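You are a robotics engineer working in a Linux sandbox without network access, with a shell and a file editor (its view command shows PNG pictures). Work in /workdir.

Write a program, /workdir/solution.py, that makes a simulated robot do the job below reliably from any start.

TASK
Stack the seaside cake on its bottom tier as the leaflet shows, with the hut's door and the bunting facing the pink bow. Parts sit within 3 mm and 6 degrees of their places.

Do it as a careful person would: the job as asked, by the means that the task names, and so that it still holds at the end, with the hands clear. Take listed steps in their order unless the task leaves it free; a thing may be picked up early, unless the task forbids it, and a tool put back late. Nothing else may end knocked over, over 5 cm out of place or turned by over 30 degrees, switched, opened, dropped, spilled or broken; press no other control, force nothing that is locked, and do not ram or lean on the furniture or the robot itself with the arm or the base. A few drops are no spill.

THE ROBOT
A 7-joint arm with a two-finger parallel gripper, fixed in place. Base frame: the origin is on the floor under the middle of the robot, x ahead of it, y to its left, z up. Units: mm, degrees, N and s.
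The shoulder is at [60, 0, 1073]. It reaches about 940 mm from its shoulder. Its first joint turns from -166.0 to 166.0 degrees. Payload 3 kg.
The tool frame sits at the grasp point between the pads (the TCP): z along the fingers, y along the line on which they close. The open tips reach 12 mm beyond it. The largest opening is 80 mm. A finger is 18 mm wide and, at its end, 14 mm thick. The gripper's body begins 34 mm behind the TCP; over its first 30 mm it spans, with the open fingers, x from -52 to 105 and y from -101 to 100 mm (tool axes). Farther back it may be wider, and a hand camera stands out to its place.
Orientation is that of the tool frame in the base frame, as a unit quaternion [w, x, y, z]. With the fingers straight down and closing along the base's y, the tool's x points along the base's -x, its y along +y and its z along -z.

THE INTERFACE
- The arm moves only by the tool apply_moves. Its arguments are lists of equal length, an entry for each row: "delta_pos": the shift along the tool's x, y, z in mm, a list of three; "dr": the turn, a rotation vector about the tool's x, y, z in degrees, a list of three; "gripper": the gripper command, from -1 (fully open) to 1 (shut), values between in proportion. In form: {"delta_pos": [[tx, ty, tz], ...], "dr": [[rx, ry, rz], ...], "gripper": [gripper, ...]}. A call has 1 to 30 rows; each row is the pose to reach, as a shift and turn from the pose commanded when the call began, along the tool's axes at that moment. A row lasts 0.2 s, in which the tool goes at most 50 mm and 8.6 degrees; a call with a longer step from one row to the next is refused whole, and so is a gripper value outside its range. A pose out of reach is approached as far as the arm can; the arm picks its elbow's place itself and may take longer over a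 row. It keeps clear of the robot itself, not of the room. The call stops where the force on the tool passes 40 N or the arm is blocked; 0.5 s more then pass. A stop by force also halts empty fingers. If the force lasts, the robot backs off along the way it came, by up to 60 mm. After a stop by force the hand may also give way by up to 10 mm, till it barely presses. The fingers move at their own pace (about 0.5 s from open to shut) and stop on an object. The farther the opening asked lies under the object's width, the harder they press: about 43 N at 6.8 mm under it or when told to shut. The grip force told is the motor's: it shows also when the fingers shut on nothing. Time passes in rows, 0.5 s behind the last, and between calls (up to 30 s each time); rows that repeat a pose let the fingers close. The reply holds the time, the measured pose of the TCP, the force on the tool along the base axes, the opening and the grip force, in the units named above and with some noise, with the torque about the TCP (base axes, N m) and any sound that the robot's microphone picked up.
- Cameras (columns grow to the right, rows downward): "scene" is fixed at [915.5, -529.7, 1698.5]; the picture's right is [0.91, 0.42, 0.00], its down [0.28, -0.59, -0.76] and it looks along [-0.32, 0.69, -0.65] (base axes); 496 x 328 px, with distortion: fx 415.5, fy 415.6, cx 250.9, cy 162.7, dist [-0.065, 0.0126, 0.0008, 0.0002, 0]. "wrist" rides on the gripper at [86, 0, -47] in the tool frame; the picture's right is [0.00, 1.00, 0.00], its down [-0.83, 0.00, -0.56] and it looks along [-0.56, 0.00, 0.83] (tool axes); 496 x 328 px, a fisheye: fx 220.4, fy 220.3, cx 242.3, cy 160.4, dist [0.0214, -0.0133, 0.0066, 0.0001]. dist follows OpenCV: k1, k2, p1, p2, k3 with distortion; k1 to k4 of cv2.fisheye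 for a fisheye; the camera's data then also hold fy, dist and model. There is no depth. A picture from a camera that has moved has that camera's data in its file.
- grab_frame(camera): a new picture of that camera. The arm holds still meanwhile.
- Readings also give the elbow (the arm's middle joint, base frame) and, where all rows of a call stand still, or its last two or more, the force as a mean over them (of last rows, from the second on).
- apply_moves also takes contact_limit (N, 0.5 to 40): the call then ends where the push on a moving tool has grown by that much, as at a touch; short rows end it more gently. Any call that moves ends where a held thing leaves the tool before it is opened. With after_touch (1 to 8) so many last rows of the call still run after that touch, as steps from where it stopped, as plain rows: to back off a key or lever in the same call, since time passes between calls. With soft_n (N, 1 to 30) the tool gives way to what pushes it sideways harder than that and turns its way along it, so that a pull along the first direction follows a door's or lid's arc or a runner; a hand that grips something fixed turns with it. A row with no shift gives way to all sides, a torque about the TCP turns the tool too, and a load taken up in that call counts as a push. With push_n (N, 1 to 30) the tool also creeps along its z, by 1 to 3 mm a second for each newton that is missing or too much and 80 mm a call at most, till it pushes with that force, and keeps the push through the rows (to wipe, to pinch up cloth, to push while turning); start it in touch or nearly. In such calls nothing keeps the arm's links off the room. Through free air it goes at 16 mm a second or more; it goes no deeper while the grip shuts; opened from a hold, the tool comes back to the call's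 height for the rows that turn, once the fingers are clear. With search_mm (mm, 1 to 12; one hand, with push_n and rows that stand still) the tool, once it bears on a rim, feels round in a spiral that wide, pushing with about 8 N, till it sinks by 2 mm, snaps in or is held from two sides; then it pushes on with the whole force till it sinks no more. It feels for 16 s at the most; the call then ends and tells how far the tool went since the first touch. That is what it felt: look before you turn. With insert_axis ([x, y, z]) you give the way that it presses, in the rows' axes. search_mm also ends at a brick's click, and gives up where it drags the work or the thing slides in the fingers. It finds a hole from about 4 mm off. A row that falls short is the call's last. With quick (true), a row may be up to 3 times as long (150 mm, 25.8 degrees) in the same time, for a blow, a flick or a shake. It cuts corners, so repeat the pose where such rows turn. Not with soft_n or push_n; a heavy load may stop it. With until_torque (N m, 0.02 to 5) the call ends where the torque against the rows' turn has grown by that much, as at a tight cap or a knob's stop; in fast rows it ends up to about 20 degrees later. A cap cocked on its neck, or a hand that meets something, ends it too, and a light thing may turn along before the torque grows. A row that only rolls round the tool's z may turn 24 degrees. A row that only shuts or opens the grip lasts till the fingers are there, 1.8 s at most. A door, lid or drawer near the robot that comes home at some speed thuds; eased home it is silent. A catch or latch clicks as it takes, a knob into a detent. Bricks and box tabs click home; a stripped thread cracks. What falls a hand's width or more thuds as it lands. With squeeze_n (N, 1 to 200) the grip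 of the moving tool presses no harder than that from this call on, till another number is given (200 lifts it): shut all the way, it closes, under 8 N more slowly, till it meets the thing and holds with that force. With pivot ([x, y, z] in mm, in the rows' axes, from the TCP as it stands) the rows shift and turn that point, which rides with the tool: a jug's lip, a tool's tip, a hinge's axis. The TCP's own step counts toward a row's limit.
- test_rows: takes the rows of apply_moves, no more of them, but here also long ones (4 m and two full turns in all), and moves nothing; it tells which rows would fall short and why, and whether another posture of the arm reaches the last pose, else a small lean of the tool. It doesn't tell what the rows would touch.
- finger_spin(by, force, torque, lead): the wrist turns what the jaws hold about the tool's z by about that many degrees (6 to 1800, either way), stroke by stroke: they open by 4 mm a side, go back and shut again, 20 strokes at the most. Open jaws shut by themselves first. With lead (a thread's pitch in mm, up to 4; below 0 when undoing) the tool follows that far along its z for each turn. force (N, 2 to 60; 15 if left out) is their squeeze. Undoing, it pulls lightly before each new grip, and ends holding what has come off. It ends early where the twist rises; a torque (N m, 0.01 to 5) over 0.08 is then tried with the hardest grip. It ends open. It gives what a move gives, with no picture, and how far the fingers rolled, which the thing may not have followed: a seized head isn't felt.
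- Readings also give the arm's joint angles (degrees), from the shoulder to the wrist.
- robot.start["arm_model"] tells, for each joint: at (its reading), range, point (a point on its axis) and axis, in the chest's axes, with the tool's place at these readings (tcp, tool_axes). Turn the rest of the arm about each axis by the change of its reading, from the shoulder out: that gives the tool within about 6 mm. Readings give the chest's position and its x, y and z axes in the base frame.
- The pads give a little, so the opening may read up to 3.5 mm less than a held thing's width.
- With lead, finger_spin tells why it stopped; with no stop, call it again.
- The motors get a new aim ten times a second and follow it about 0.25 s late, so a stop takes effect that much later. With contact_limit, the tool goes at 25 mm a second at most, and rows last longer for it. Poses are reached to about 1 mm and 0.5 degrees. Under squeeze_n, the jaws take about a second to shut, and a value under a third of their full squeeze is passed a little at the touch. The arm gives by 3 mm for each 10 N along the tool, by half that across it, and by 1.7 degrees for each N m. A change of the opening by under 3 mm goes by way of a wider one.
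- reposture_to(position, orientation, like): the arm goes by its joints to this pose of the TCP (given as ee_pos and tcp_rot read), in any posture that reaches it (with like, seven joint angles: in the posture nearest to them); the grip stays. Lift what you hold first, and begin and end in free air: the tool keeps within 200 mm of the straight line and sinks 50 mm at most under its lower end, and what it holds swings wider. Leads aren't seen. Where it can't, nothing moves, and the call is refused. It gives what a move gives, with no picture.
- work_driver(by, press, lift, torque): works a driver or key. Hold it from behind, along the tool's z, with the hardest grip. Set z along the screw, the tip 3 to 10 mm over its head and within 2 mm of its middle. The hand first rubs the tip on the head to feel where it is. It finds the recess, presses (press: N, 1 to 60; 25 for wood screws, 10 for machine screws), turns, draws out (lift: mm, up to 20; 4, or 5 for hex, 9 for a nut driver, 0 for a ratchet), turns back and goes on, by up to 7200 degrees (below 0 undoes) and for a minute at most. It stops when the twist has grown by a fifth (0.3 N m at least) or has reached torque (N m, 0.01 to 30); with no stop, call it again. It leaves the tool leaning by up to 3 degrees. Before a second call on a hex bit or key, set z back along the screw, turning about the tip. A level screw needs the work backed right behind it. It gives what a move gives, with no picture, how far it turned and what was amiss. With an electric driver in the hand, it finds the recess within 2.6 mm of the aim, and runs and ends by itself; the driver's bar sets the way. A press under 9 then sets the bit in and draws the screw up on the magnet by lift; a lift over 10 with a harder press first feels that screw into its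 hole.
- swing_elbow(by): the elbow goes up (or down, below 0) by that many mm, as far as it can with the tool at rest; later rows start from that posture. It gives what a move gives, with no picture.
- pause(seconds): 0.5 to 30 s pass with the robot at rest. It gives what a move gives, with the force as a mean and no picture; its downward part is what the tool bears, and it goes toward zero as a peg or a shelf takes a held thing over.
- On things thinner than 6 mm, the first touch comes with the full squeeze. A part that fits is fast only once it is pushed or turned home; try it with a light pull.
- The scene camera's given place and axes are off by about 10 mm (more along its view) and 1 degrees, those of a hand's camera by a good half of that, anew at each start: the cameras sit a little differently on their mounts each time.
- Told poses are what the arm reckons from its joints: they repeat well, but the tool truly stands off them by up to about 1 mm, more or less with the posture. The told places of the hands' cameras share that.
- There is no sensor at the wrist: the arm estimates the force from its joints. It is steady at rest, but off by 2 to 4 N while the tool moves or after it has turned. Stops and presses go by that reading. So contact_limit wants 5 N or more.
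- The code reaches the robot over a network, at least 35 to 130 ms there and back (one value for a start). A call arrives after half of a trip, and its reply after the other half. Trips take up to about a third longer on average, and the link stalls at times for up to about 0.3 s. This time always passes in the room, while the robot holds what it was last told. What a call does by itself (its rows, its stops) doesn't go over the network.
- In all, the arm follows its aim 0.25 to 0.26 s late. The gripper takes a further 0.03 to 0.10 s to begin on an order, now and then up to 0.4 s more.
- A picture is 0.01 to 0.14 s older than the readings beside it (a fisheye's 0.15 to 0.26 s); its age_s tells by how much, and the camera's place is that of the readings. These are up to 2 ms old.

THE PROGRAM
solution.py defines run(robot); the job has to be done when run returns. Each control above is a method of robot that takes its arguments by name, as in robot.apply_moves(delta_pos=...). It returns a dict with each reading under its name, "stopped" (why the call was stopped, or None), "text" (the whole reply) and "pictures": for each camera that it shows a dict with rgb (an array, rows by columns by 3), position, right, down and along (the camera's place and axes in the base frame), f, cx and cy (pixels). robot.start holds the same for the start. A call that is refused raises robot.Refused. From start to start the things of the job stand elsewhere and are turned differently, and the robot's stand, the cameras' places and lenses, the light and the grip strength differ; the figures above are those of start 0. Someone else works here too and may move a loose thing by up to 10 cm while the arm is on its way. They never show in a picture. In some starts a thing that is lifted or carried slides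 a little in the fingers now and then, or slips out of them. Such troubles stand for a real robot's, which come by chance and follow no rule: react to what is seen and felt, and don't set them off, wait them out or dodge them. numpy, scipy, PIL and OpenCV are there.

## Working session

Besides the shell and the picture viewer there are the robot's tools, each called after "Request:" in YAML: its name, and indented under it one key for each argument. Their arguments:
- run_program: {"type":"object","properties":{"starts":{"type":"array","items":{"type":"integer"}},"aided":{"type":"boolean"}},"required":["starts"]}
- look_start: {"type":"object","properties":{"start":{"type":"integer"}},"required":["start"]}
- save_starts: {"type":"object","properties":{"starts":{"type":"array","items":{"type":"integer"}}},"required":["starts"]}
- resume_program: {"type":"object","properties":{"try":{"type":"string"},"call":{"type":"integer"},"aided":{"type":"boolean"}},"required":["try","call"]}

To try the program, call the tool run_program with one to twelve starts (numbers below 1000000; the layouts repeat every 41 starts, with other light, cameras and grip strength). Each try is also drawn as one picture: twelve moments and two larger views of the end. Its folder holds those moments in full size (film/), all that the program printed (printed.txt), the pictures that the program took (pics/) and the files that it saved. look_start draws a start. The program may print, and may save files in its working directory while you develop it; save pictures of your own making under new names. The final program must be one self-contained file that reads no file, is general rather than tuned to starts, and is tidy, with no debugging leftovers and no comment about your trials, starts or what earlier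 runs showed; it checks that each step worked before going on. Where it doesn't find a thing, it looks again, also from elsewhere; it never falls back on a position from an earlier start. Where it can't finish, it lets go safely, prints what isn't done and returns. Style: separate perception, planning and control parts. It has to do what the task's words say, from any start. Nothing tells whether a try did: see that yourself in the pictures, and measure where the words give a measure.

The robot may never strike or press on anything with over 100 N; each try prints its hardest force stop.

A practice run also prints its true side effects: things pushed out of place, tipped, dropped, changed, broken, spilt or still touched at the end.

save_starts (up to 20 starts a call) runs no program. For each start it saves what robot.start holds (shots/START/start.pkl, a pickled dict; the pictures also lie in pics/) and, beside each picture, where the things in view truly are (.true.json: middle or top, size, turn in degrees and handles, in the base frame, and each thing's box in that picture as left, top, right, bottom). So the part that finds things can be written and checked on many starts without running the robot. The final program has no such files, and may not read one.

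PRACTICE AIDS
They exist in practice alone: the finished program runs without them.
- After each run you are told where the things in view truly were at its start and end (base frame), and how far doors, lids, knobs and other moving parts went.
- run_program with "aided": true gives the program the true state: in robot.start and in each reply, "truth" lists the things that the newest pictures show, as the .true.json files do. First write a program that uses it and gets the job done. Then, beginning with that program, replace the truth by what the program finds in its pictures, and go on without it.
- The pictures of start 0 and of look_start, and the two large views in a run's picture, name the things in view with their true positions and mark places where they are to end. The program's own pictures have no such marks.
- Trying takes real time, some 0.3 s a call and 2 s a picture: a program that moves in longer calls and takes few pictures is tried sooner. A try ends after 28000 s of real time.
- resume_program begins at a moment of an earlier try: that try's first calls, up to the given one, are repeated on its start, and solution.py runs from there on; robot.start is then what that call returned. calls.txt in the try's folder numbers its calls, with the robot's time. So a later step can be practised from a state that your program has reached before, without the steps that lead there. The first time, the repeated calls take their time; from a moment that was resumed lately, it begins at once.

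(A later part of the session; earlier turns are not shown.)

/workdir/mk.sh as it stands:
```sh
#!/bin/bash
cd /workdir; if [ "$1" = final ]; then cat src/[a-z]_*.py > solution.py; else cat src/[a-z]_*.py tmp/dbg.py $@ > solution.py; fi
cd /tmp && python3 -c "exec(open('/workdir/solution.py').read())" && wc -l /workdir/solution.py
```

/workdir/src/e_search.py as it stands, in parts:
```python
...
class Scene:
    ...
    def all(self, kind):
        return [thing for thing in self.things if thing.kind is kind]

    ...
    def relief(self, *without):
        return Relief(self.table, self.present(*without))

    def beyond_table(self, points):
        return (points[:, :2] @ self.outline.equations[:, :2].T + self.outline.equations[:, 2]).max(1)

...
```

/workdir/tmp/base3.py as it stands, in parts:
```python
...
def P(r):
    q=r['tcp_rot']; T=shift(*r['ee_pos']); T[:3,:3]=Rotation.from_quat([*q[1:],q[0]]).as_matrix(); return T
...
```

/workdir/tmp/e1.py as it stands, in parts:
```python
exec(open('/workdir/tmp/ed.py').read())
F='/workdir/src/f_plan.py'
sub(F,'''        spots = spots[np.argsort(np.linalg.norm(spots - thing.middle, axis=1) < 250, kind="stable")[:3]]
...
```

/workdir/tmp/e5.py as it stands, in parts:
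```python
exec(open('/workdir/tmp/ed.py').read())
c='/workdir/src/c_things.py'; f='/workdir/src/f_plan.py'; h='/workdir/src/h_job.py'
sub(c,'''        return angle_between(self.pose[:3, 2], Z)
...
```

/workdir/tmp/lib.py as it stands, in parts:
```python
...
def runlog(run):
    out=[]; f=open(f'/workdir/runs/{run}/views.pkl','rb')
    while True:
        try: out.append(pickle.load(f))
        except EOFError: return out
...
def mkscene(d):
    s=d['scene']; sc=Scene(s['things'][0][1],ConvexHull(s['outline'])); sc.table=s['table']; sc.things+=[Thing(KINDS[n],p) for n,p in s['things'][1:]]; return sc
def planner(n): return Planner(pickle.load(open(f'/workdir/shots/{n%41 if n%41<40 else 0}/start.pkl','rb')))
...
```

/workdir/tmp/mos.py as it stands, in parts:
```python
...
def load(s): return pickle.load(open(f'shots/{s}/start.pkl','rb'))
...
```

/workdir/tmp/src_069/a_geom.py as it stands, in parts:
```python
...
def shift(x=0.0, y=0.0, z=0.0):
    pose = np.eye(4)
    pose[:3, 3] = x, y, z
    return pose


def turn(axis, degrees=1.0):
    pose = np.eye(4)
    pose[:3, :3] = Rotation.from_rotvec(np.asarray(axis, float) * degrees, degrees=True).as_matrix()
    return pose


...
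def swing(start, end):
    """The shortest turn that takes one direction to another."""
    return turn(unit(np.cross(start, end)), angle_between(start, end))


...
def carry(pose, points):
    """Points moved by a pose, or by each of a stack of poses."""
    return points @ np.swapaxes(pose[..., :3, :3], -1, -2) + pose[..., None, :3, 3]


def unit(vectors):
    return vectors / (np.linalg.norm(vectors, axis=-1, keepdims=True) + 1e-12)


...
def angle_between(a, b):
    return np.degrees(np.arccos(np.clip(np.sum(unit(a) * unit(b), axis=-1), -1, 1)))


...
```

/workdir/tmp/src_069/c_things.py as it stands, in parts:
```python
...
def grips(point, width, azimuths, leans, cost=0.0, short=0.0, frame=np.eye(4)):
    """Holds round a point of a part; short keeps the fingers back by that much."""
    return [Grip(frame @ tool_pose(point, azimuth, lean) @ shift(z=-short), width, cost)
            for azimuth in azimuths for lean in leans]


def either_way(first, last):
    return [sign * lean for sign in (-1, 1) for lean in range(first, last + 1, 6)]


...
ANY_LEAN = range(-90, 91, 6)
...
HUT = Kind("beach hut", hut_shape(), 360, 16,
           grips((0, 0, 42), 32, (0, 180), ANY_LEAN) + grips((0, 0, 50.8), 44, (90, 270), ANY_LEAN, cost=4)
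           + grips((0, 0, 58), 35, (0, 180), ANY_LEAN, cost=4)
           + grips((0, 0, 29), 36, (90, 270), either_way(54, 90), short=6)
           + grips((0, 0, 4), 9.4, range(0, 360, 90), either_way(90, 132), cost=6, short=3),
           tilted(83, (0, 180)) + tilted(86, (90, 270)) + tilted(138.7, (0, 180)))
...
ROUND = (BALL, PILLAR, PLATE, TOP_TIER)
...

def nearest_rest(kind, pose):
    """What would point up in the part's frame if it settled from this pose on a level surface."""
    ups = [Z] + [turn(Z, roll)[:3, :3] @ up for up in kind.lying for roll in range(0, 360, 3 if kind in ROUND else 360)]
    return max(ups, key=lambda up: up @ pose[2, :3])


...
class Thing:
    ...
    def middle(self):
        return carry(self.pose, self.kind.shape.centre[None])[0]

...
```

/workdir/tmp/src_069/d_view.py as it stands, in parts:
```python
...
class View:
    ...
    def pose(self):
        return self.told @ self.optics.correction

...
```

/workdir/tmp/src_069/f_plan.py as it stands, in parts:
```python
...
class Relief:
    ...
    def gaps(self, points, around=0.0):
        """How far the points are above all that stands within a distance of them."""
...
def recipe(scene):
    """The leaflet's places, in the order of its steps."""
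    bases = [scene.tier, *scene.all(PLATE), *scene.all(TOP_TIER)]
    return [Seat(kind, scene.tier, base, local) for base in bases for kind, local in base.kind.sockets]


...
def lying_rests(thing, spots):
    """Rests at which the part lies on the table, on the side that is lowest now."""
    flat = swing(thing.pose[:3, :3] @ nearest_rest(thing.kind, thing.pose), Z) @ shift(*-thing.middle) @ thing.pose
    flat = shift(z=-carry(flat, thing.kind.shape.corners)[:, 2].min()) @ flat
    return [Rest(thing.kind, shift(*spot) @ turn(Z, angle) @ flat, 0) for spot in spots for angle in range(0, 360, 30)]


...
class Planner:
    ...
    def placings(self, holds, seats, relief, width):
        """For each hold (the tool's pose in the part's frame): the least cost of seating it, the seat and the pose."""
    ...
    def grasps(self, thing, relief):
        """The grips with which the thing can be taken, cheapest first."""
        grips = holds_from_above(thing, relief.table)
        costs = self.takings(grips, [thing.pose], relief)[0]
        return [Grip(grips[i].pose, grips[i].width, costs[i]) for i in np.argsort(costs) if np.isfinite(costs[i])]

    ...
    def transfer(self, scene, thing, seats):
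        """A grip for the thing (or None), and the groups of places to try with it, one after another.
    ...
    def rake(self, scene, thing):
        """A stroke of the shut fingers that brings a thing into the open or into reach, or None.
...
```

View /workdir/tmp/s.png

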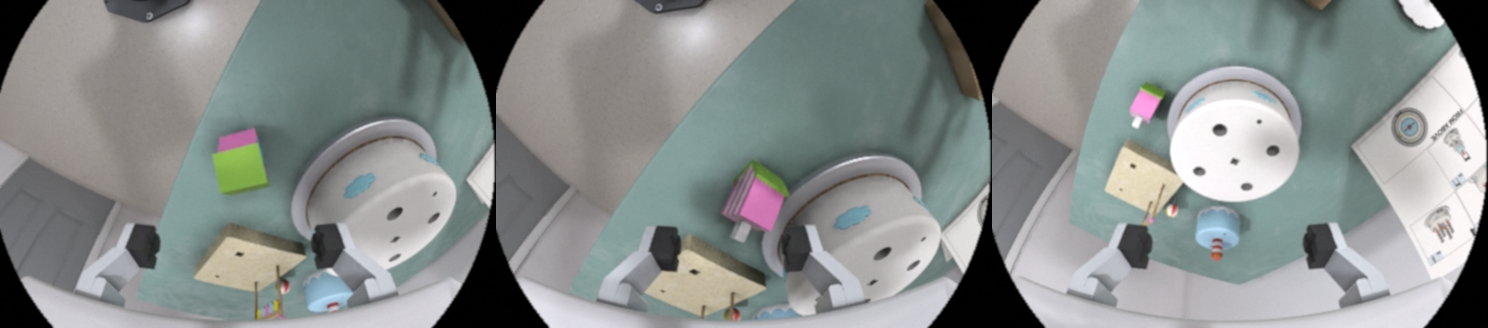

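```bash
cd /workdir; nproc; cat > tmp/q26.py <<'E'
# plan chains for a hut in odd rests
exec(open('/workdir/tmp/lib.py').read())
part=int(sys.argv[1]); which=[int(a) for a in sys.argv[2].split(',')]; N=int(sys.argv[3])
logs=[r for r in sorted(glob.glob('/workdir/runs/06[79]_*'))]
rng=np.random.default_rng(part)
for k in range(N):
    run=logs[rng.integers(len(logs))].split('/')[-1]; n=int(run.split('start')[1])
    d=runlog(run)[9]; sc=mkscene(d); P=planner(n); hut=sc.all(HUT)[0]
    if hut.pose is None: continue
    up=HUT.lying[rng.choice(which)]; rel=sc.relief(hut)
    for _ in range(100):
        a=rng.uniform(0,360); xy=hut.middle[:2]+rng.uniform(0,70)*turn(Z,a)[:2,0]
        T=turn(Z,rng.uniform(0,360))@swing(up,Z)@shift(*-HUT.shape.centre)
        T=shift(*xy,sc.table-carry(T,HUT.shape.corners)[:,2].min())@T
        pts=carry(T,HUT.shape.corners)
        if rel.gaps(pts).min()>-0.5 and sc.beyond_table(pts).max()<-10: break
    hut.pose=T; seats=[s for s in recipe(sc) if s.kind is HUT]; out=[]; t0=time.time()
    for step in range(7):
        g,pl=P.transfer(sc,hut,seats)
        if g is None:
            ng=len(P.grasps(hut,sc.relief(hut))); r=P.rake(sc,hut)
            if r is None: out.append('STUCK'); break
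            out.append('rake(%d)'%ng); hut.pose=shift(*r[1]-7*unit(r[1]))@hut.pose; continue
        (c,seat,goal),=P.placings(g.pose[None],pl[0],sc.relief(hut),g.width)
        lean='%.0f/%.0f w%.0f'%(angle_between((hut.pose@g.pose)[:3,2],-Z),angle_between((goal@g.pose)[:3,2],-Z),g.width)
        hut.pose=goal
        if seat.base: out.append('SEAT '+lean); break
        out.append(('hole ' if seat.depth else 'lie%.0f '%hut.tilt)+lean)
    print(n,'t%.0f'%angle_between(T[:3,2],Z),'OK ' if out[-1].startswith('SEAT') else 'BAD',out,'%.0fs'%(time.time()-t0),flush=True)
E
for i in 0 1 2 3; do OMP_NUM_THREADS=1 timeout 280 python3 tmp/q26.py $i 4,5 4 & done; wait
```

```text
2
439 t139 BAD ['rake(12)', 'rake(12)', 'rake(14)', 'rake(15)', 'rake(14)', 'rake(15)', 'rake(14)'] 235s
448 t139 BAD ['rake(12)', 'rake(11)', 'rake(12)', 'rake(10)', 'rake(12)', 'rake(10)', 'rake(12)'] 237s
447 t139 BAD ['rake(2)', 'rake(10)', 'rake(8)', 'rake(8)', 'rake(8)', 'rake(8)', 'rake(8)'] 245s
448 t139 BAD ['rake(15)', 'rake(15)', 'rake(15)', 'rake(14)', 'rake(12)', 'rake(14)', 'rake(12)'] 248s
```

```bash
cd /workdir; cat tmp/ed.py; python3 - <<'E'
import re
def sub(p,a,b):
    s=open(p).read(); assert s.count(a)==1,(p,a,s.count(a)); open(p,'w').write(s.replace(a,b))
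sub('src/c_things.py','''           + grips((0, 0, 58), 35, (0, 180), ANY_LEAN, cost=4)
''','''           + grips((0, 0, 58), 35, (0, 180), ANY_LEAN, cost=4)
           + grips((0, 0, 30), 32, (0, 180), either_way(96, 138), cost=6)
''')
sub('src/c_things.py','''def nearest_rest(kind, pose):
    """What would point up in the part's frame if it settled from this pose on a level surface."""
    ups = [Z] + [turn(Z, roll)[:3, :3] @ up for up in kind.lying for roll in range(0, 360, 3 if kind in ROUND else 360)]
    return max(ups, key=lambda up: up @ pose[2, :3])
''','''def nearest_rest(kind, pose, most_tilt=180):
    """What would point up in the part's frame if it settled from this pose on a level surface."""
    ups = [Z] + [turn(Z, roll)[:3, :3] @ up for up in kind.lying if angle_between(up, Z) <= most_tilt
                 for roll in range(0, 360, 3 if kind in ROUND else 360)]
    return max(ups, key=lambda up: up @ pose[2, :3])
''')
sub('src/f_plan.py','''    """Rests at which the part lies on the table, on the side that is lowest now."""
    flat = swing(thing.pose[:3, :3] @ nearest_rest(thing.kind, thing.pose), Z) @ shift(*-thing.middle) @ thing.pose
''','''    """Rests at which the part lies on the table, on the side (never the top) that is lowest now."""
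    up = thing.pose[:3, :3] @ nearest_rest(thing.kind, thing.pose, most_tilt=110)
    flat = swing(up, Z) @ shift(*-thing.middle) @ thing.pose
''')
E
for i in 0 1; do OMP_NUM_THREADS=1 timeout 200 python3 tmp/q26.py $i 4,5 10 & done; wait
```

```text
def sub(p,a,b,n=1):
    s=open(p).read(); assert s.count(a)>=1,(p,a); open(p,'w').write(s.replace(a,b,n))
def between(p,a,b,new):
    s=open(p).read(); i=s.index(a); j=s.index(b,i) if b else len(s); open(p,'w').write(s[:i]+new+s[j:])
448 t139 OK  ['lie83 43/13 w9', 'SEAT 53/30 w32'] 14s
439 t139 OK  ['lie83 43/13 w9', 'hole 47/36 w32', 'SEAT 0/0 w32'] 19s
433 t139 OK  ['lie83 49/7 w9', 'SEAT 47/36 w32'] 15s
432 t139 OK  ['lie83 37/19 w9', 'SEAT 53/30 w32'] 20s
443 t139 OK  ['lie83 7/49 w9', 'SEAT 17/66 w35'] 19s
443 t139 OK  ['lie83 37/19 w9', 'SEAT 29/54 w32'] 19s
448 t139 OK  ['lie83 49/7 w9', 'SEAT 53/30 w32'] 14s
447 t139 OK  ['rake(0)', 'lie83 37/19 w9', 'SEAT 29/54 w32'] 21s
448 t139 OK  ['lie83 43/13 w9', 'SEAT 53/30 w32'] 13s
440 t139 OK  ['lie83 13/43 w32', 'SEAT 53/30 w32'] 12s
430 t139 OK  ['lie83 49/7 w9', 'SEAT 23/60 w35'] 14s
450 t139 OK  ['lie83 31/25 w9', 'SEAT 53/30 w32'] 18s
448 t139 OK  ['rake(4)', 'rake(4)', 'lie83 19/37 w9', 'hole 23/60 w32', 'SEAT 0/0 w32'] 41s
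435 t139 OK  ['lie83 13/43 w32', 'SEAT 29/54 w32'] 16s
442 t139 OK  ['rake(0)', 'rake(1)', 'rake(4)', 'lie83 25/31 w9', 'SEAT 53/30 w32'] 44s
441 t139 OK  ['rake(0)', 'rake(0)', 'lie83 19/37 w9', 'SEAT 29/54 w32'] 40s
446 t139 OK  ['lie83 25/31 w9', 'SEAT 29/54 w32'] 17s
```

```bash
cd /workdir; sed -i 's/either_way(96, 138), cost=6)/either_way(96, 138), cost=2)/' src/c_things.py; ./mk.sh; for i in 2 3; do OMP_NUM_THREADS=1 timeout 150 python3 tmp/q26.py $i 0,1,2,3,4,5,4,5 10 & done; wait
```

```text
2176 /workdir/solution.py
447 t83 OK  ['rake(0)', 'SEAT 23/60 w32'] 12s
448 t86 OK  ['lie86 22/22 w9', 'hole 26/60 w44', 'SEAT 0/0 w32'] 14s
428 t83 OK  ['SEAT 53/30 w35'] 6s
435 t139 OK  ['lie83 31/25 w32', 'SEAT 47/36 w32'] 15s
450 t86 OK  ['SEAT 50/36 w44'] 7s
437 t86 OK  ['hole 4/90 w44', 'SEAT 0/0 w32'] 9s
449 t139 OK  ['rake(1)', 'lie83 31/25 w32', 'SEAT 53/30 w32'] 29s
444 t139 OK  ['lie83 25/31 w9', 'SEAT 47/36 w32'] 13s
443 t139 OK  ['lie83 19/37 w32', 'SEAT 29/54 w32'] 18s
439 t83 OK  ['hole 29/54 w35', 'SEAT 0/0 w32'] 7s
450 t86 OK  ['SEAT 26/60 w44'] 7s
429 t139 OK  ['lie83 13/43 w9', 'hole 47/36 w32', 'SEAT 0/0 w32'] 21s
434 t139 OK  ['rake(0)', 'lie83 1/55 w32', 'SEAT 53/30 w32'] 22s
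433 t86 OK  ['hole 2/84 w36', 'SEAT 0/0 w32'] 9s
446 t139 OK  ['lie83 19/37 w32', 'SEAT 53/30 w32'] 17s
443 t86 OK  ['hole 26/60 w36', 'SEAT 0/0 w32'] 11s
440 t139 OK  ['rake(0)', 'lie83 25/31 w9', 'SEAT 17/66 w35'] 16s
447 t86 OK  ['hole 26/60 w36', 'SEAT 0/0 w32'] 10s
451 t83 OK  ['hole 1/84 w32', 'SEAT 6/6 w32'] 12s
447 t83 OK  ['lie83 25/25 w9', 'SEAT 47/36 w32'] 19s
```

Request:
run_program:
  starts: [2027]
  aided: true

```text
start 2027: the program ran to its end; ended at 695 s after 430 calls; force stops 0; side effects: none; picture: runs/071_start2027/film.png
truly, at the start (base frame, mm): bottom tier middle [618.0, 359.0, 780.0], turned 148.0 degrees; cake pillar middle [308.0, 488.0, 801.0], turned -45.0 degrees; cake pillar middle [354.0, 443.0, 801.0], turned -45.0 degrees; cake pillar middle [354.0, 533.0, 801.0], turned -45.0 degrees; cake pillar middle [399.0, 488.0, 801.0], turned -45.0 degrees; separator plate middle [369.0, 684.0, 763.0], turned 119.0 degrees; top tier middle [860.0, 289.0, 796.0], turned 142.0 degrees; beach hut middle [494.0, 222.0, 775.0], turned 178.0 degrees; beach ball middle [778.0, 205.0, 762.0], turned 29.0 degrees; bunting arch middle [729.0, 185.0, 799.0], turned -45.0 degrees
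truly, at the end (base frame, mm): bottom tier middle [618.0, 359.0, 780.0], turned 148.0 degrees; cake pillar middle [670.0, 371.0, 839.0], turned -33.0 degrees; cake pillar middle [565.0, 347.0, 839.0], turned 26.0 degrees; cake pillar middle [629.0, 307.0, 839.0], turned -28.0 degrees; separator plate middle [618.0, 360.0, 911.0], turned -122.0 degrees; top tier middle [618.0, 359.0, 957.0], turned -32.0 degrees; beach hut middle [618.0, 359.0, 839.0], turned 148.0 degrees; beach ball middle [559.0, 397.0, 824.0], turned -47.0 degrees; bunting arch middle [617.0, 358.0, 998.0], turned 148.0 degrees
Setback: the beach ball isn't where it was.
The cake is stacked.
```

```bash
cd /workdir; cat > tmp/mkfresh.py <<'E'
import sys,pickle,json,numpy as np
n=int(sys.argv[1])%41
st=pickle.load(open(f'/workdir/shots/{n}/start.pkl','rb')); tl=lambda a: np.asarray(a).tolist()
D=dict(model=json.loads(json.dumps(st['arm_model'],default=tl)),scene={k:tl(st['pictures']['scene'][k]) for k in ('position','along')})
open('/workdir/tmp/res.py','w').write('''# ---- practice only: resume
D = %r
_run = run
def run(robot):
    robot.start.setdefault('arm_model', D['model'])
    if 'wrist' not in robot.start.get('pictures', {}): robot.start['pictures'] = robot.grab_frame(camera='wrist')['pictures']
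    robot.start['pictures'].setdefault('scene', D['scene'])
    _run(robot)
''' % D)
E
python3 tmp/mkfresh.py 2027; ./mk.sh tmp/res.py; sed -n 58,66p runs/070_start2027/calls.txt
```

```text
2184 /workdir/solution.py
58 95.0 s reposture_to
59 95.9 s apply_moves
60 96.0 s grab_frame
61 99.5 s apply_moves
62 100.7 s reposture_to
63 101.6 s apply_moves
64 101.7 s grab_frame
65 110.8 s apply_moves
66 112.6 s apply_moves
```

Request:
resume_program:
  try: "070_start2027"
  call: 55
  aided: true

```text
start 2027: the program ran to its end; ended at 858 s after 457 calls; force stops 0; side effects: none; picture: runs/072_start2027/film.png
truly, at the start (base frame, mm): bottom tier middle [618.0, 359.0, 780.0], turned 148.0 degrees; cake pillar middle [308.0, 488.0, 801.0], turned -45.0 degrees; cake pillar middle [354.0, 443.0, 801.0], turned -45.0 degrees; cake pillar middle [354.0, 533.0, 801.0], turned -45.0 degrees; cake pillar middle [399.0, 488.0, 801.0], turned -45.0 degrees; separator plate middle [369.0, 684.0, 763.0], turned 119.0 degrees; top tier middle [860.0, 289.0, 796.0], turned 142.0 degrees; beach hut middle [494.0, 222.0, 775.0], turned 178.0 degrees; beach ball middle [778.0, 205.0, 762.0], turned 29.0 degrees; bunting arch middle [729.0, 185.0, 799.0], turned -45.0 degrees
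truly, at the end (base frame, mm): bottom tier middle [619.0, 358.0, 780.0], turned 148.0 degrees; cake pillar middle [671.0, 371.0, 839.0], turned -155.0 degrees; cake pillar middle [566.0, 346.0, 839.0], turned 151.0 degrees; cake pillar middle [631.0, 306.0, 839.0], turned -167.0 degrees; separator plate middle [619.0, 359.0, 911.0], turned 57.0 degrees; top tier middle [619.0, 358.0, 957.0], turned -32.0 degrees; beach hut middle [619.0, 359.0, 839.0], turned 148.0 degrees; beach ball middle [561.0, 395.0, 824.0], turned 88.0 degrees; bunting arch middle [619.0, 359.0, 998.0], turned 148.0 degrees
The cake is stacked.
```

```bash
cd /workdir; grep -n -E "hut|press|sight|SETBACK|rake|place" runs/072_start2027/trace.txt | head -50 | cut -c1-190
```

```text
12: 106.1 locate beach hut [0, 1, 2] True p[559.  221.7 794.4] y-39.0 t140.8 0.65 ERR [ 3.2 -0.5  1.1] y1 t138 2.1s
15: 171.6 locate beach hut [8, 9] True p[557.7 222.  793.1] y-40.3 t138.4 0.70 ERR [-0.3 -1.1  0.7] y-0 t138 1.7s
16: 171.6 transfer beach hut None 0.5s
17: 171.6 rake? blocker beach hut None 0.3s
18: 171.6 rake beach hut ('p[579.4 214.  785.9] y165.0 t158.9', array([-127.,   73.,    0.])) 2.7s
19: 209.1 locate beach hut [10, 11] True p[439.6 290.9 793.2] y-47.8 t138.2 0.70 ERR [-0.3 -0.7  0.9] y0 t138 1.4s
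20: 209.1 transfer beach hut (np.float64(12.8), 32, 'lean 30/108', 'p[132.  686.3 756.5] y-167.6 t83.0') 7.3s
21: 233.4 picked beach hut v 12 w 31.7
23: 244.0 sight 13 hand [-1.   0.2  0.4  0.1  0.2  0.3] 0.77 w 31.7 ERR [-0.8 -0.5  0.2] y1 t83
24: 246.6 sight 14 hand [-0.4  0.2  0.3 -0.  -0.1 -0.1] 0.79 w 31.7 ERR [-0.1 -1.1 -0. ] y2 t83
25: 251.2 press 8 8 True went 3.2 side [0.4 0.9] [-0.1, 0.7, -0.6]
26: 254.9 place False True
28: 268.5 locate beach hut [15, 16] True p[133.  688.2 755.1] y-168.0 t81.8 0.79 ERR [ 0.  -0.5  0.1] y-1 t83 1.4s
29: 268.5 transfer beach hut (np.float64(5.1), 32, 'lean 46/36', 'seat') 5.6s
30: 293.6 picked beach hut v 17 w 31.7
31: 302.9 sight 18 hand [-1.6  0.4  1.   0.1  0.6  0. ] 0.76 base [-0.1  0.4 -0.1  0. ] 0.91 w 31.7 ERR [-1.9  0.2 -0.1] y-0 t1
32: 305.6 sight 19 hand [-0.6 -0.1 -0.2 -0.2  0.  -0.2] 0.69 base [ 0.2 -0.   0.  -0. ] 0.90 w 31.7 ERR [-1.7  0.9  0.4] y-0 t0
33: 314.6 press 24 12 False went 20.4 side [-0.3  0.4] [-2.9, 0.4, 2.5]
34: 319.1 released beach hut v 20 [-2.6  0.4 -0.1 -0.  -0.  -0.1] 0.52 ERR [ 0.5 -1.2  0.6] y-0 t0
39: 360.8 sight 24 hand [-0.8  0.1 -0.1  1.   0.2  0.1] 0.71 base [-1.5 -0.6 -0.  -0. ] 0.94 w 26.6 ERR [ 0.5 -0.1  0.6] y-0 t0
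40: 363.5 sight 25 hand [-0.1  0.5  0.2 -0.1  0.5 -0.1] 0.71 base [ 0.2  0.3 -0.   0. ] 0.94 w 26.6 ERR [0.3 0.  0.9] y-0 t1
41: 375.1 press 26 12 False went 23.2 side [-0.3  0. ] [-1.5, -0.6, 1.8]
46: 419.9 sight 30 hand [-0.2  0.2 -0.2  0.2  0.1  0.2] 0.65 base [-0.2 -0.4 -0.  -0.1] 0.88 w 23.8 ERR [-0.7 -0.2  0.7] y1 t0
47: 423.0 sight 31 hand [ 0.3 -0.4 -0.  -0.2 -0.2  0. ] 0.61 base [-0.1 -0.  -0.  -0. ] 0.87 w 23.8 ERR [-0.5  0.1  0.4] y1 t0
48: 436.0 press 46 12 False went 42.8 side [-0.3  0. ] [3.5, -1.7, 0.7]
53: 485.3 sight 36 hand [ 0.2  0.4 -0.2 -0.3  0.3 -0. ] 0.72 base [ 0.4 -0.  -0.   0.1] 0.90 w 24.8 ERR [-0.3 -0.1  0.6] y-1 t0
54: 488.0 sight 37 hand [ 0.3 -0.1 -0.  -0.1 -0.3  0. ] 0.67 base [-0.1  0.  -0.   0. ] 0.91 w 24.8 ERR [-0.7  0.1  0.3] y-1 t0
55: 504.3 press 46 12 False went 42.8 side [-0.5 -0.3] [1.9, -0.8, 1.3]
60: 549.4 sight 42 hand [ 0.  -0.2 -0.2  0.2 -0.   0. ] 0.62 base [ 0.   0.1 -0.   0.1] 0.86 w 23.8 ERR [-0.2  0.2  0.7] y1 t0
61: 552.5 sight 43 hand [-0.  -0.3 -0.1 -0.1 -0.2 -0.1] 0.59 base [-0.   0.2 -0.   0.1] 0.88 w 23.8 ERR [ 0.  -0.1  1. ] y1 t0
62: 569.1 press 46 12 False went 43.0 side [0.3 0.1] [-0.3, -1.1, 4.9]
68: 619.1 sight 48 hand [ 0.1  0.4 -0.1  0.5  0.2  0. ] 0.62 base [ 0.  -0.4  0.   0. ] 0.87 w 24.5 ERR [ 0.2 -0.   0.5] y-2 t0
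69: 622.2 sight 49 hand [ 0.  -0.1  0.1  0.  -0.1  0.1] 0.68 base [ 0.2  0.1  0.  -0. ] 0.84 w 24.5 ERR [-0.5 -0.4 -0.2] y-2 t0
70: 637.6 press 46 12 False went 41.6 side [-0.3  0.4] [-1.4, 0.2, 3.4]
75: 684.6 sight 54 hand [ 0.3 -0.3  0.5 -0.1 -0.6 -0.1] 0.61 base [-0.  0.  0. -0.] 0.72 w 11.5 ERR [-1.3 -0.8 -0.3] y0 t0
76: 687.2 sight 55 hand [-0.   0.5 -0.1 -0.   0.  -0.1] 0.61 base [-0.  0.  0. -0.] 0.73 w 11.5 ERR [-1.  -0.3  0.2] y1 t1
77: 691.2 press 12 6 True went 6.8 side [0.  0.1] [-1.5, -1.3, -0.9]
78: 696.6 press 12 6 False went 12.1 side [0.4 0. ] [-0.4, 0.5, -0.6]
79: 701.9 press 12 6 True went 6.0 side [0.7 0. ] [-1.4, -1.0, 1.3]
80: 708.7 press 17 12 False went 12.4 side [0.1 0.9] [-1.8, 0.9, 2.9]
87: 761.0 sight 60 hand [ 0.3  0.5  0.2 -0.1 -0.4  0. ] 0.82 base [ 0.5 -0.1  0.  -0.1] 0.51 w 21.6 ERR [-0.9  0.1  0.3] y-0 t0
88: 763.5 sight 61 hand [ 0.2 -0.8 -0.2  0.1 -0.  -0. ] 0.80 base [ 0.3  0.2  0.  -0.1] 0.49 w 21.6 ERR [-0.4 -0.4  1.1] y-0 t0
89: 773.1 press 41.5 12 False went 36.8 side [-0.2  0.3] [1.4, -0.6, 1.3]
95: 819.0 sight 66 hand [-0.1  0.6 -0.   0.4  0.4 -0.1] 0.66 base [-0.8 -0.1 -0.   0.1] 0.74 w 4.3 ERR [-0.5 -0.5  1. ] y-0 t1
96: 822.1 sight 67 hand [ 0.  -0.2 -0.2  0.1  0.   0.1] 0.66 base [ 0.   0.2 -0.   0.1] 0.73 w 4.3 ERR [-0.2 -0.4  0.3] y-0 t0
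97: 833.2 press 28 8 False went 23.4 side [-0.2  0.5] [-0.1, -1.6, 0.2]
```

View /workdir/runs/072_start2027/film.png

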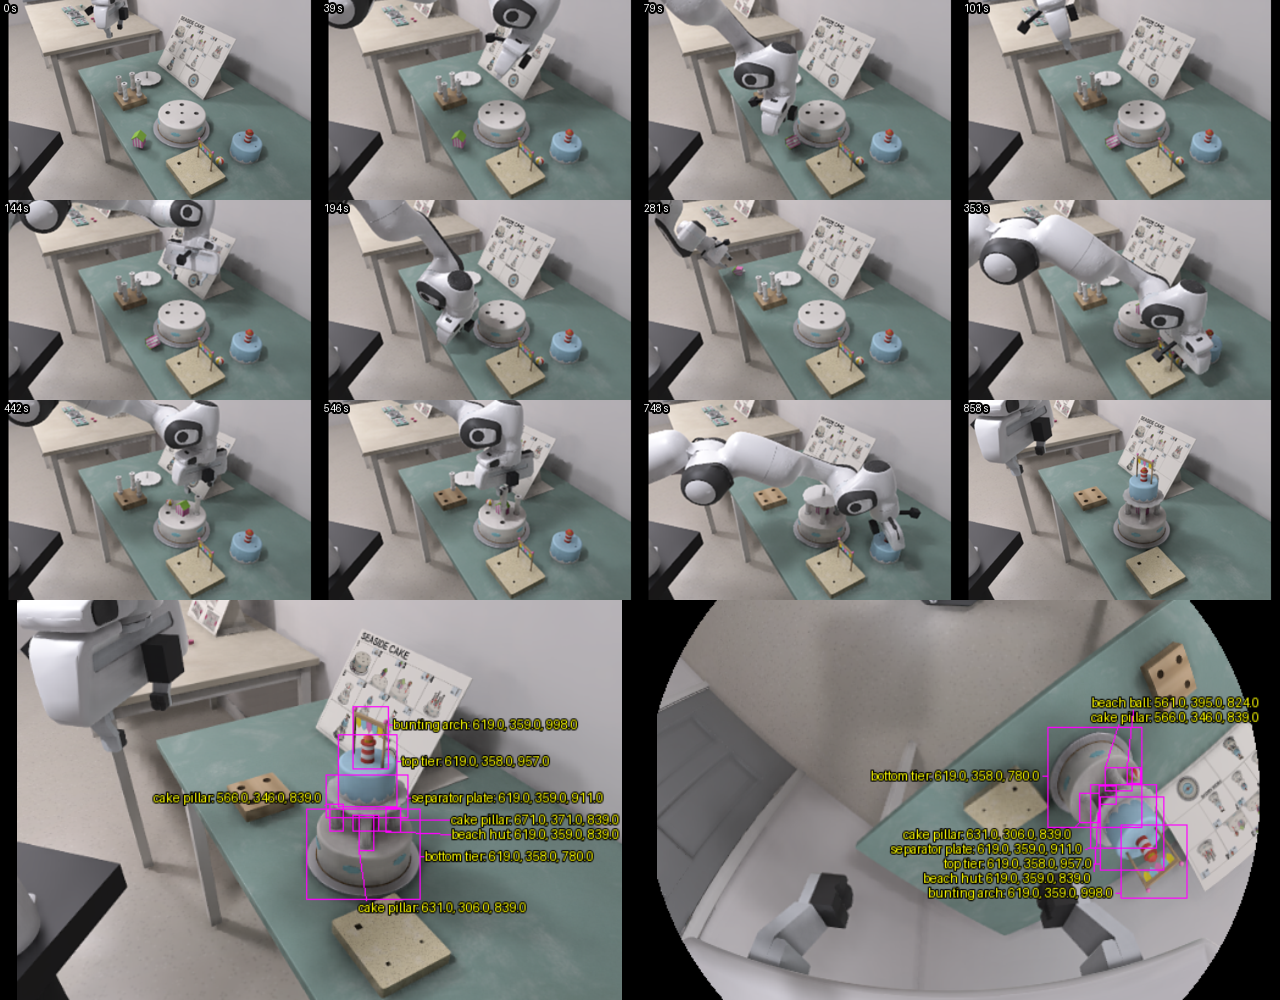

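```bash
cd /workdir; ./mk.sh final; cp solution.py tmp/final_073.py; awk 'length>120' solution.py; grep -n -i -E "pickle|open\(|truth|debug|dbg|practice" solution.py
```

```text
2118 /workdir/solution.py
```

Request:
run_program:
  starts: [3001,3004,3007,3011,3014,3018,3021,3025,3028,3032,3035,3039]

```text
start 3001: the program ran to its end; ended at 674 s after 412 calls; force stops 0; side effects: none; picture: runs/073_start3001/film.png
truly, at the start (base frame, mm): bottom tier middle [503.0, 261.0, 780.0], turned -133.0 degrees; cake pillar middle [238.0, 417.0, 801.0], turned -45.0 degrees; cake pillar middle [283.0, 372.0, 801.0], turned -45.0 degrees; cake pillar middle [283.0, 462.0, 801.0], turned -45.0 degrees; cake pillar middle [328.0, 417.0, 801.0], turned -45.0 degrees; separator plate middle [432.0, 520.0, 763.0], turned -106.0 degrees; top tier middle [731.0, 331.0, 796.0], turned 134.0 degrees; beach hut middle [707.0, 21.0, 775.0], turned 24.0 degrees; beach ball middle [523.0, 21.0, 762.0], turned 171.0 degrees; bunting arch middle [658.0, 114.0, 799.0], turned -45.0 degrees
truly, at the end (base frame, mm): bottom tier middle [501.0, 260.0, 780.0], turned -133.0 degrees; cake pillar middle [556.0, 262.0, 839.0], turned -132.0 degrees; cake pillar middle [448.0, 259.0, 839.0], turned -107.0 degrees; cake pillar middle [503.0, 207.0, 839.0], turned -133.0 degrees; separator plate middle [502.0, 261.0, 911.0], turned -133.0 degrees; top tier middle [502.0, 261.0, 957.0], turned 47.0 degrees; beach hut middle [502.0, 260.0, 839.0], turned -133.0 degrees; beach ball middle [455.0, 210.0, 824.0], turned -162.0 degrees; bunting arch middle [501.0, 262.0, 998.0], turned -133.0 degrees
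Setback: the top tier isn't where it was.
The cake is stacked.

start 3004: the program ran to its end; ended at 594 s after 383 calls; force stops 0; side effects: none; picture: runs/073_start3004/film.png
truly, at the start (base frame, mm): bottom tier middle [636.0, 285.0, 780.0], turned -48.0 degrees; cake pillar middle [379.0, 417.0, 801.0], turned -45.0 degrees; cake pillar middle [424.0, 372.0, 801.0], turned -45.0 degrees; cake pillar middle [424.0, 463.0, 801.0], turned -45.0 degrees; cake pillar middle [469.0, 417.0, 801.0], turned -45.0 degrees; separator plate middle [460.0, 603.0, 763.0], turned -72.0 degrees; top tier middle [910.0, 222.0, 796.0], turned 100.0 degrees; beach hut middle [666.0, 55.0, 775.0], turned 85.0 degrees; beach ball middle [761.0, -21.0, 762.0], turned 88.0 degrees; bunting arch middle [800.0, 114.0, 799.0], turned -45.0 degrees
truly, at the end (base frame, mm): bottom tier middle [636.0, 284.0, 780.0], turned -48.0 degrees; cake pillar middle [639.0, 338.0, 839.0], turned -44.0 degrees; cake pillar middle [582.0, 287.0, 839.0], turned 42.0 degrees; cake pillar middle [633.0, 230.0, 839.0], turned -50.0 degrees; separator plate middle [636.0, 284.0, 911.0], turned -138.0 degrees; top tier middle [636.0, 284.0, 957.0], turned 131.0 degrees; beach hut middle [636.0, 284.0, 839.0], turned -48.0 degrees; beach ball middle [682.0, 233.0, 824.0], turned 147.0 degrees; bunting arch middle [634.0, 283.0, 998.0], turned -49.0 degrees
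The cake is stacked.

start 3007: the program ran to its end; ended at 649 s after 410 calls; force stops 0; side effects: none; picture: runs/073_start3007/film.png
truly, at the start (base frame, mm): bottom tier middle [194.0, 609.0, 780.0], turned -101.0 degrees; cake pillar middle [-77.0, 463.0, 801.0], turned 0.0 degrees; cake pillar middle [-13.0, 463.0, 801.0], turned 0.0 degrees; cake pillar middle [-77.0, 527.0, 801.0], turned 0.0 degrees; cake pillar middle [-13.0, 527.0, 801.0], turned 0.0 degrees; separator plate middle [-84.0, 662.0, 763.0], turned 115.0 degrees; top tier middle [403.0, 759.0, 796.0], turned 15.0 degrees; beach hut middle [469.0, 399.0, 775.0], turned 152.0 degrees; beach ball middle [635.0, 556.0, 753.0], turned -77.0 degrees; bunting arch middle [435.0, 546.0, 799.0], turned 0.0 degrees
truly, at the end (base frame, mm): bottom tier middle [193.0, 609.0, 780.0], turned -101.0 degrees; cake pillar middle [238.0, 640.0, 839.0], turned -101.0 degrees; cake pillar middle [149.0, 579.0, 839.0], turned -68.0 degrees; cake pillar middle [223.0, 565.0, 839.0], turned -104.0 degrees; separator plate middle [193.0, 609.0, 911.0], turned -11.0 degrees; top tier middle [193.0, 609.0, 957.0], turned -101.0 degrees; beach hut middle [193.0, 609.0, 839.0], turned -101.0 degrees; beach ball middle [181.0, 541.0, 824.0], turned -162.0 degrees; bunting arch middle [193.0, 609.0, 997.0], turned -101.0 degrees
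The cake is stacked.

start 3011: the program ran to its end; ended at 608 s after 389 calls; force stops 0; side effects: none; picture: runs/073_start3011/film.png
truly, at the start (base frame, mm): bottom tier middle [618.0, 359.0, 780.0], turned 148.0 degrees; cake pillar middle [308.0, 488.0, 801.0], turned -45.0 degrees; cake pillar middle [354.0, 443.0, 801.0], turned -45.0 degrees; cake pillar middle [354.0, 533.0, 801.0], turned -45.0 degrees; cake pillar middle [399.0, 488.0, 801.0], turned -45.0 degrees; separator plate middle [369.0, 684.0, 763.0], turned 119.0 degrees; top tier middle [860.0, 289.0, 796.0], turned 142.0 degrees; beach hut middle [494.0, 222.0, 775.0], turned 178.0 degrees; beach ball middle [778.0, 205.0, 762.0], turned 29.0 degrees; bunting arch middle [729.0, 185.0, 799.0], turned -45.0 degrees
truly, at the end (base frame, mm): bottom tier middle [618.0, 359.0, 780.0], turned 148.0 degrees; cake pillar middle [607.0, 411.0, 839.0], turned 151.0 degrees; cake pillar middle [565.0, 347.0, 839.0], turned 148.0 degrees; cake pillar middle [630.0, 306.0, 839.0], turned -163.0 degrees; separator plate middle [618.0, 359.0, 911.0], turned 58.0 degrees; top tier middle [618.0, 358.0, 957.0], turned -32.0 degrees; beach hut middle [618.0, 359.0, 839.0], turned 148.0 degrees; beach ball middle [560.0, 396.0, 824.0], turned -46.0 degrees; bunting arch middle [619.0, 360.0, 997.0], turned 148.0 degrees
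The cake is stacked.

start 3014: the program ran to its end; ended at 722 s after 448 calls; force stops 0; side effects: none; picture: runs/073_start3014/film.png
truly, at the start (base frame, mm): bottom tier middle [470.0, 373.0, 780.0], turned 158.0 degrees; cake pillar middle [202.0, 453.0, 801.0], turned -45.0 degrees; cake pillar middle [247.0, 407.0, 801.0], turned -45.0 degrees; cake pillar middle [247.0, 498.0, 801.0], turned -45.0 degrees; cake pillar middle [293.0, 453.0, 801.0], turned -45.0 degrees; separator plate middle [343.0, 598.0, 763.0], turned 140.0 degrees; top tier middle [774.0, 115.0, 796.0], turned 135.0 degrees; beach hut middle [650.0, 241.0, 775.0], turned 179.0 degrees; beach ball middle [731.0, -19.0, 750.0], turned 31.0 degrees; bunting arch middle [623.0, 150.0, 799.0], turned -45.0 degrees
truly, at the end (base frame, mm): bottom tier middle [471.0, 372.0, 780.0], turned 158.0 degrees; cake pillar middle [450.0, 422.0, 839.0], turned -105.0 degrees; cake pillar middle [520.0, 393.0, 839.0], turned -170.0 degrees; cake pillar middle [421.0, 352.0, 839.0], turned 158.0 degrees; cake pillar middle [491.0, 323.0, 839.0], turned -120.0 degrees; separator plate middle [471.0, 373.0, 911.0], turned 68.0 degrees; top tier middle [471.0, 373.0, 957.0], turned -22.0 degrees; beach hut middle [471.0, 373.0, 839.0], turned 158.0 degrees; beach ball middle [407.0, 399.0, 824.0], turned 173.0 degrees; bunting arch middle [471.0, 372.0, 998.0], turned 158.0 degrees
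Setback: the top tier isn't where it was.
Setback: the top tier slipped out of the fingers.
The cake is stacked.

start 3018: the program ran to its end; ended at 664 s after 425 calls; force stops 0; side effects: none; picture: runs/073_start3018/film.png
truly, at the start (base frame, mm): bottom tier middle [225.0, 666.0, 780.0], turned 0.0 degrees; cake pillar middle [-27.0, 563.0, 801.0], turned 0.0 degrees; cake pillar middle [37.0, 563.0, 801.0], turned 0.0 degrees; cake pillar middle [-27.0, 627.0, 801.0], turned 0.0 degrees; cake pillar middle [37.0, 627.0, 801.0], turned 0.0 degrees; separator plate middle [-4.0, 785.0, 763.0], turned 92.0 degrees; top tier middle [411.0, 752.0, 796.0], turned 166.0 degrees; beach hut middle [439.0, 477.0, 760.0], turned 106.0 degrees; beach ball middle [291.0, 515.0, 762.0], turned -50.0 degrees; bunting arch middle [485.0, 646.0, 799.0], turned 0.0 degrees
truly, at the end (base frame, mm): bottom tier middle [227.0, 666.0, 780.0], turned 0.0 degrees; cake pillar middle [189.0, 628.0, 839.0], turned 0.0 degrees; cake pillar middle [265.0, 628.0, 839.0], turned 1.0 degrees; separator plate middle [227.0, 666.0, 911.0], turned 90.0 degrees; top tier middle [227.0, 667.0, 957.0], turned -180.0 degrees; beach hut middle [227.0, 666.0, 839.0], turned 0.0 degrees; beach ball middle [296.0, 667.0, 824.0], turned -89.0 degrees; bunting arch middle [227.0, 666.0, 998.0], turned 0.0 degrees
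The cake is stacked.

start 3021: the program ran to its end; ended at 663 s after 407 calls; force stops 0; side effects: none; picture: runs/073_start3021/film.png
truly, at the start (base frame, mm): bottom tier middle [220.0, 685.0, 780.0], turned 174.0 degrees; cake pillar middle [-27.0, 513.0, 801.0], turned 0.0 degrees; cake pillar middle [37.0, 513.0, 801.0], turned 0.0 degrees; cake pillar middle [-27.0, 577.0, 801.0], turned 0.0 degrees; cake pillar middle [37.0, 577.0, 801.0], turned 0.0 degrees; separator plate middle [-4.0, 754.0, 763.0], turned 2.0 degrees; top tier middle [514.0, 754.0, 796.0], turned 158.0 degrees; beach hut middle [628.0, 658.0, 775.0], turned 26.0 degrees; beach ball middle [531.0, 452.0, 762.0], turned 0.0 degrees; bunting arch middle [485.0, 596.0, 799.0], turned 0.0 degrees
truly, at the end (base frame, mm): bottom tier middle [220.0, 685.0, 780.0], turned 174.0 degrees; cake pillar middle [262.0, 719.0, 839.0], turned 175.0 degrees; cake pillar middle [178.0, 651.0, 839.0], turned 178.0 degrees; cake pillar middle [254.0, 644.0, 839.0], turned 171.0 degrees; separator plate middle [219.0, 685.0, 911.0], turned -6.0 degrees; top tier middle [219.0, 685.0, 957.0], turned 174.0 degrees; beach hut middle [220.0, 685.0, 839.0], turned 174.0 degrees; beach ball middle [151.0, 692.0, 824.0], turned 82.0 degrees; bunting arch middle [220.0, 685.0, 998.0], turned 174.0 degrees
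The cake is stacked.

start 3025: the program ran to its end; ended at 775 s after 473 calls; force stops 0; side effects: none; picture: runs/073_start3025/film.png
truly, at the start (base frame, mm): bottom tier middle [561.0, 362.0, 780.0], turned 67.0 degrees; cake pillar middle [308.0, 488.0, 801.0], turned -45.0 degrees; cake pillar middle [353.0, 443.0, 801.0], turned -45.0 degrees; cake pillar middle [353.0, 533.0, 801.0], turned -45.0 degrees; cake pillar middle [399.0, 488.0, 801.0], turned -45.0 degrees; separator plate middle [398.0, 682.0, 763.0], turned 162.0 degrees; top tier middle [812.0, 247.0, 796.0], turned -48.0 degrees; beach hut middle [771.0, 455.0, 775.0], turned -159.0 degrees; beach ball middle [700.0, 41.0, 762.0], turned 19.0 degrees; bunting arch middle [729.0, 185.0, 799.0], turned -45.0 degrees
truly, at the end (base frame, mm): bottom tier middle [560.0, 361.0, 780.0], turned 67.0 degrees; cake pillar middle [510.0, 341.0, 839.0], turned 65.0 degrees; cake pillar middle [580.0, 311.0, 839.0], turned 173.0 degrees; separator plate middle [560.0, 361.0, 911.0], turned -23.0 degrees; top tier middle [560.0, 360.0, 957.0], turned 67.0 degrees; beach hut middle [561.0, 361.0, 839.0], turned 67.0 degrees; bunting arch middle [561.0, 360.0, 998.0], turned 67.0 degrees
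Setback: the beach hut isn't where it was.
The cake is stacked.

start 3028: the program ran to its end; ended at 673 s after 433 calls; force stops 0; side effects: none; picture: runs/073_start3028/film.png
truly, at the start (base frame, mm): bottom tier middle [311.0, 553.0, 780.0], turned -55.0 degrees; cake pillar middle [25.0, 629.0, 801.0], turned -45.0 degrees; cake pillar middle [70.0, 584.0, 801.0], turned -45.0 degrees; cake pillar middle [70.0, 675.0, 801.0], turned -45.0 degrees; cake pillar middle [116.0, 629.0, 801.0], turned -45.0 degrees; separator plate middle [152.0, 788.0, 763.0], turned 32.0 degrees; top tier middle [587.0, 348.0, 796.0], turned 126.0 degrees; beach hut middle [403.0, 181.0, 775.0], turned 99.0 degrees; beach ball middle [603.0, 535.0, 762.0], turned 35.0 degrees; bunting arch middle [446.0, 326.0, 799.0], turned -45.0 degrees
truly, at the end (base frame, mm): bottom tier middle [310.0, 553.0, 780.0], turned -55.0 degrees; cake pillar middle [363.0, 544.0, 839.0], turned -151.0 degrees; cake pillar middle [301.0, 500.0, 839.0], turned -153.0 degrees; cake pillar middle [257.0, 563.0, 839.0], turned -138.0 degrees; separator plate middle [311.0, 553.0, 911.0], turned 125.0 degrees; top tier middle [311.0, 553.0, 957.0], turned 125.0 degrees; beach hut middle [311.0, 554.0, 839.0], turned -55.0 degrees; beach ball middle [350.0, 497.0, 824.0], turned -86.0 degrees; bunting arch middle [310.0, 553.0, 998.0], turned -55.0 degrees
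Setback: the top tier isn't where it was.
The cake is stacked.

start 3032: the program ran to its end; ended at 801 s after 486 calls; force stops 0; side effects: none; picture: runs/073_start3032/film.png
truly, at the start (base frame, mm): bottom tier middle [486.0, 391.0, 780.0], turned -36.0 degrees; cake pillar middle [238.0, 488.0, 801.0], turned -45.0 degrees; cake pillar middle [283.0, 443.0, 801.0], turned -45.0 degrees; cake pillar middle [283.0, 533.0, 801.0], turned -45.0 degrees; cake pillar middle [328.0, 488.0, 801.0], turned -45.0 degrees; separator plate middle [382.0, 648.0, 763.0], turned 55.0 degrees; top tier middle [802.0, 282.0, 796.0], turned 159.0 degrees; beach hut middle [590.0, 293.0, 757.0], turned 14.0 degrees; beach ball middle [491.0, 139.0, 762.0], turned -98.0 degrees; bunting arch middle [658.0, 185.0, 799.0], turned -45.0 degrees
truly, at the end (base frame, mm): bottom tier middle [485.0, 391.0, 780.0], turned -36.0 degrees; cake pillar middle [477.0, 444.0, 839.0], turned -127.0 degrees; cake pillar middle [432.0, 382.0, 839.0], turned -126.0 degrees; cake pillar middle [494.0, 338.0, 839.0], turned -116.0 degrees; separator plate middle [485.0, 390.0, 911.0], turned 54.0 degrees; top tier middle [484.0, 390.0, 957.0], turned 144.0 degrees; beach hut middle [486.0, 391.0, 839.0], turned -36.0 degrees; beach ball middle [541.0, 351.0, 824.0], turned -126.0 degrees; bunting arch middle [485.0, 391.0, 998.0], turned -36.0 degrees
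Setback: the cake pillar slipped out of the fingers.
Setback: the separator plate isn't where it was.
The cake is stacked.

start 3035: the program ran to its end; ended at 677 s after 436 calls; force stops 0; side effects: none; picture: runs/073_start3035/film.png
truly, at the start (base frame, mm): bottom tier middle [595.0, 303.0, 780.0], turned -55.0 degrees; cake pillar middle [308.0, 417.0, 801.0], turned -45.0 degrees; cake pillar middle [353.0, 372.0, 801.0], turned -45.0 degrees; cake pillar middle [353.0, 463.0, 801.0], turned -45.0 degrees; cake pillar middle [399.0, 417.0, 801.0], turned -45.0 degrees; separator plate middle [491.0, 564.0, 763.0], turned 140.0 degrees; top tier middle [908.0, 234.0, 796.0], turned 46.0 degrees; beach hut middle [380.0, 269.0, 775.0], turned 98.0 degrees; beach ball middle [736.0, -36.0, 762.0], turned -107.0 degrees; bunting arch middle [729.0, 114.0, 799.0], turned -45.0 degrees
truly, at the end (base frame, mm): bottom tier middle [595.0, 303.0, 780.0], turned -55.0 degrees; cake pillar middle [648.0, 294.0, 839.0], turned 28.0 degrees; cake pillar middle [542.0, 312.0, 839.0], turned -53.0 degrees; cake pillar middle [586.0, 250.0, 839.0], turned -58.0 degrees; separator plate middle [595.0, 303.0, 911.0], turned 125.0 degrees; top tier middle [595.0, 304.0, 957.0], turned 125.0 degrees; beach hut middle [595.0, 303.0, 839.0], turned -55.0 degrees; beach ball middle [635.0, 247.0, 824.0], turned -144.0 degrees; bunting arch middle [596.0, 305.0, 998.0], turned -55.0 degrees
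Setback: the top tier doesn't sit in its place.
The cake is stacked.

start 3039: the program ran to its end; ended at 603 s after 384 calls; force stops 0; side effects: none; picture: runs/073_start3039/film.png
truly, at the start (base frame, mm): bottom tier middle [541.0, 343.0, 780.0], turned -99.0 degrees; cake pillar middle [413.0, 577.0, 801.0], turned -90.0 degrees; cake pillar middle [413.0, 513.0, 801.0], turned -90.0 degrees; cake pillar middle [477.0, 577.0, 801.0], turned -90.0 degrees; cake pillar middle [477.0, 513.0, 801.0], turned -90.0 degrees; separator plate middle [597.0, 603.0, 763.0], turned 170.0 degrees; top tier middle [681.0, 129.0, 796.0], turned -34.0 degrees; beach hut middle [364.0, 389.0, 775.0], turned 133.0 degrees; beach ball middle [574.0, 186.0, 762.0], turned 98.0 degrees; bunting arch middle [496.0, 65.0, 799.0], turned -90.0 degrees
truly, at the end (base frame, mm): bottom tier middle [541.0, 342.0, 780.0], turned -100.0 degrees; cake pillar middle [572.0, 299.0, 839.0], turned 164.0 degrees; cake pillar middle [497.0, 311.0, 839.0], turned -173.0 degrees; cake pillar middle [510.0, 387.0, 839.0], turned 171.0 degrees; separator plate middle [541.0, 343.0, 911.0], turned -99.0 degrees; top tier middle [541.0, 343.0, 957.0], turned 81.0 degrees; beach hut middle [541.0, 343.0, 839.0], turned -100.0 degrees; beach ball middle [530.0, 275.0, 824.0], turned 96.0 degrees; bunting arch middle [541.0, 343.0, 998.0], turned -99.0 degrees
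The cake is stacked.
```

```bash
cd /workdir; python3 - <<'E'
import cv2,glob,numpy as np,json
runs=sorted(glob.glob('runs/073_start*')); ims=[]; ims2=[]
for r in runs:
    f=sorted(glob.glob(r+'/film/*.png'))[-1]; im=cv2.imread(f)
    ims.append(cv2.putText(cv2.resize(im,(496,328),interpolation=cv2.INTER_AREA),r[-4:],(5,320),0,0.7,(0,255,255),2))
    fs=sorted(glob.glob(r+'/pics/*wrist.png'),key=lambda f:int(f.split('/')[-1].split('_')[0]))
    pair=[cv2.imread(x)[20:300,130:370] for x in fs[-2:]]
    ims2.append(cv2.putText(np.hstack(pair),r[-4:],(5,20),0,0.7,(0,255,255),2))
cv2.imwrite('tmp/s.png',np.vstack([np.hstack(ims[i:i+3]) for i in range(0,12,3)]))
cv2.imwrite('tmp/s2.png',np.vstack([np.hstack(ims2[i:i+3]) for i in range(0,12,3)]))
E
```

```text
(no output)
```

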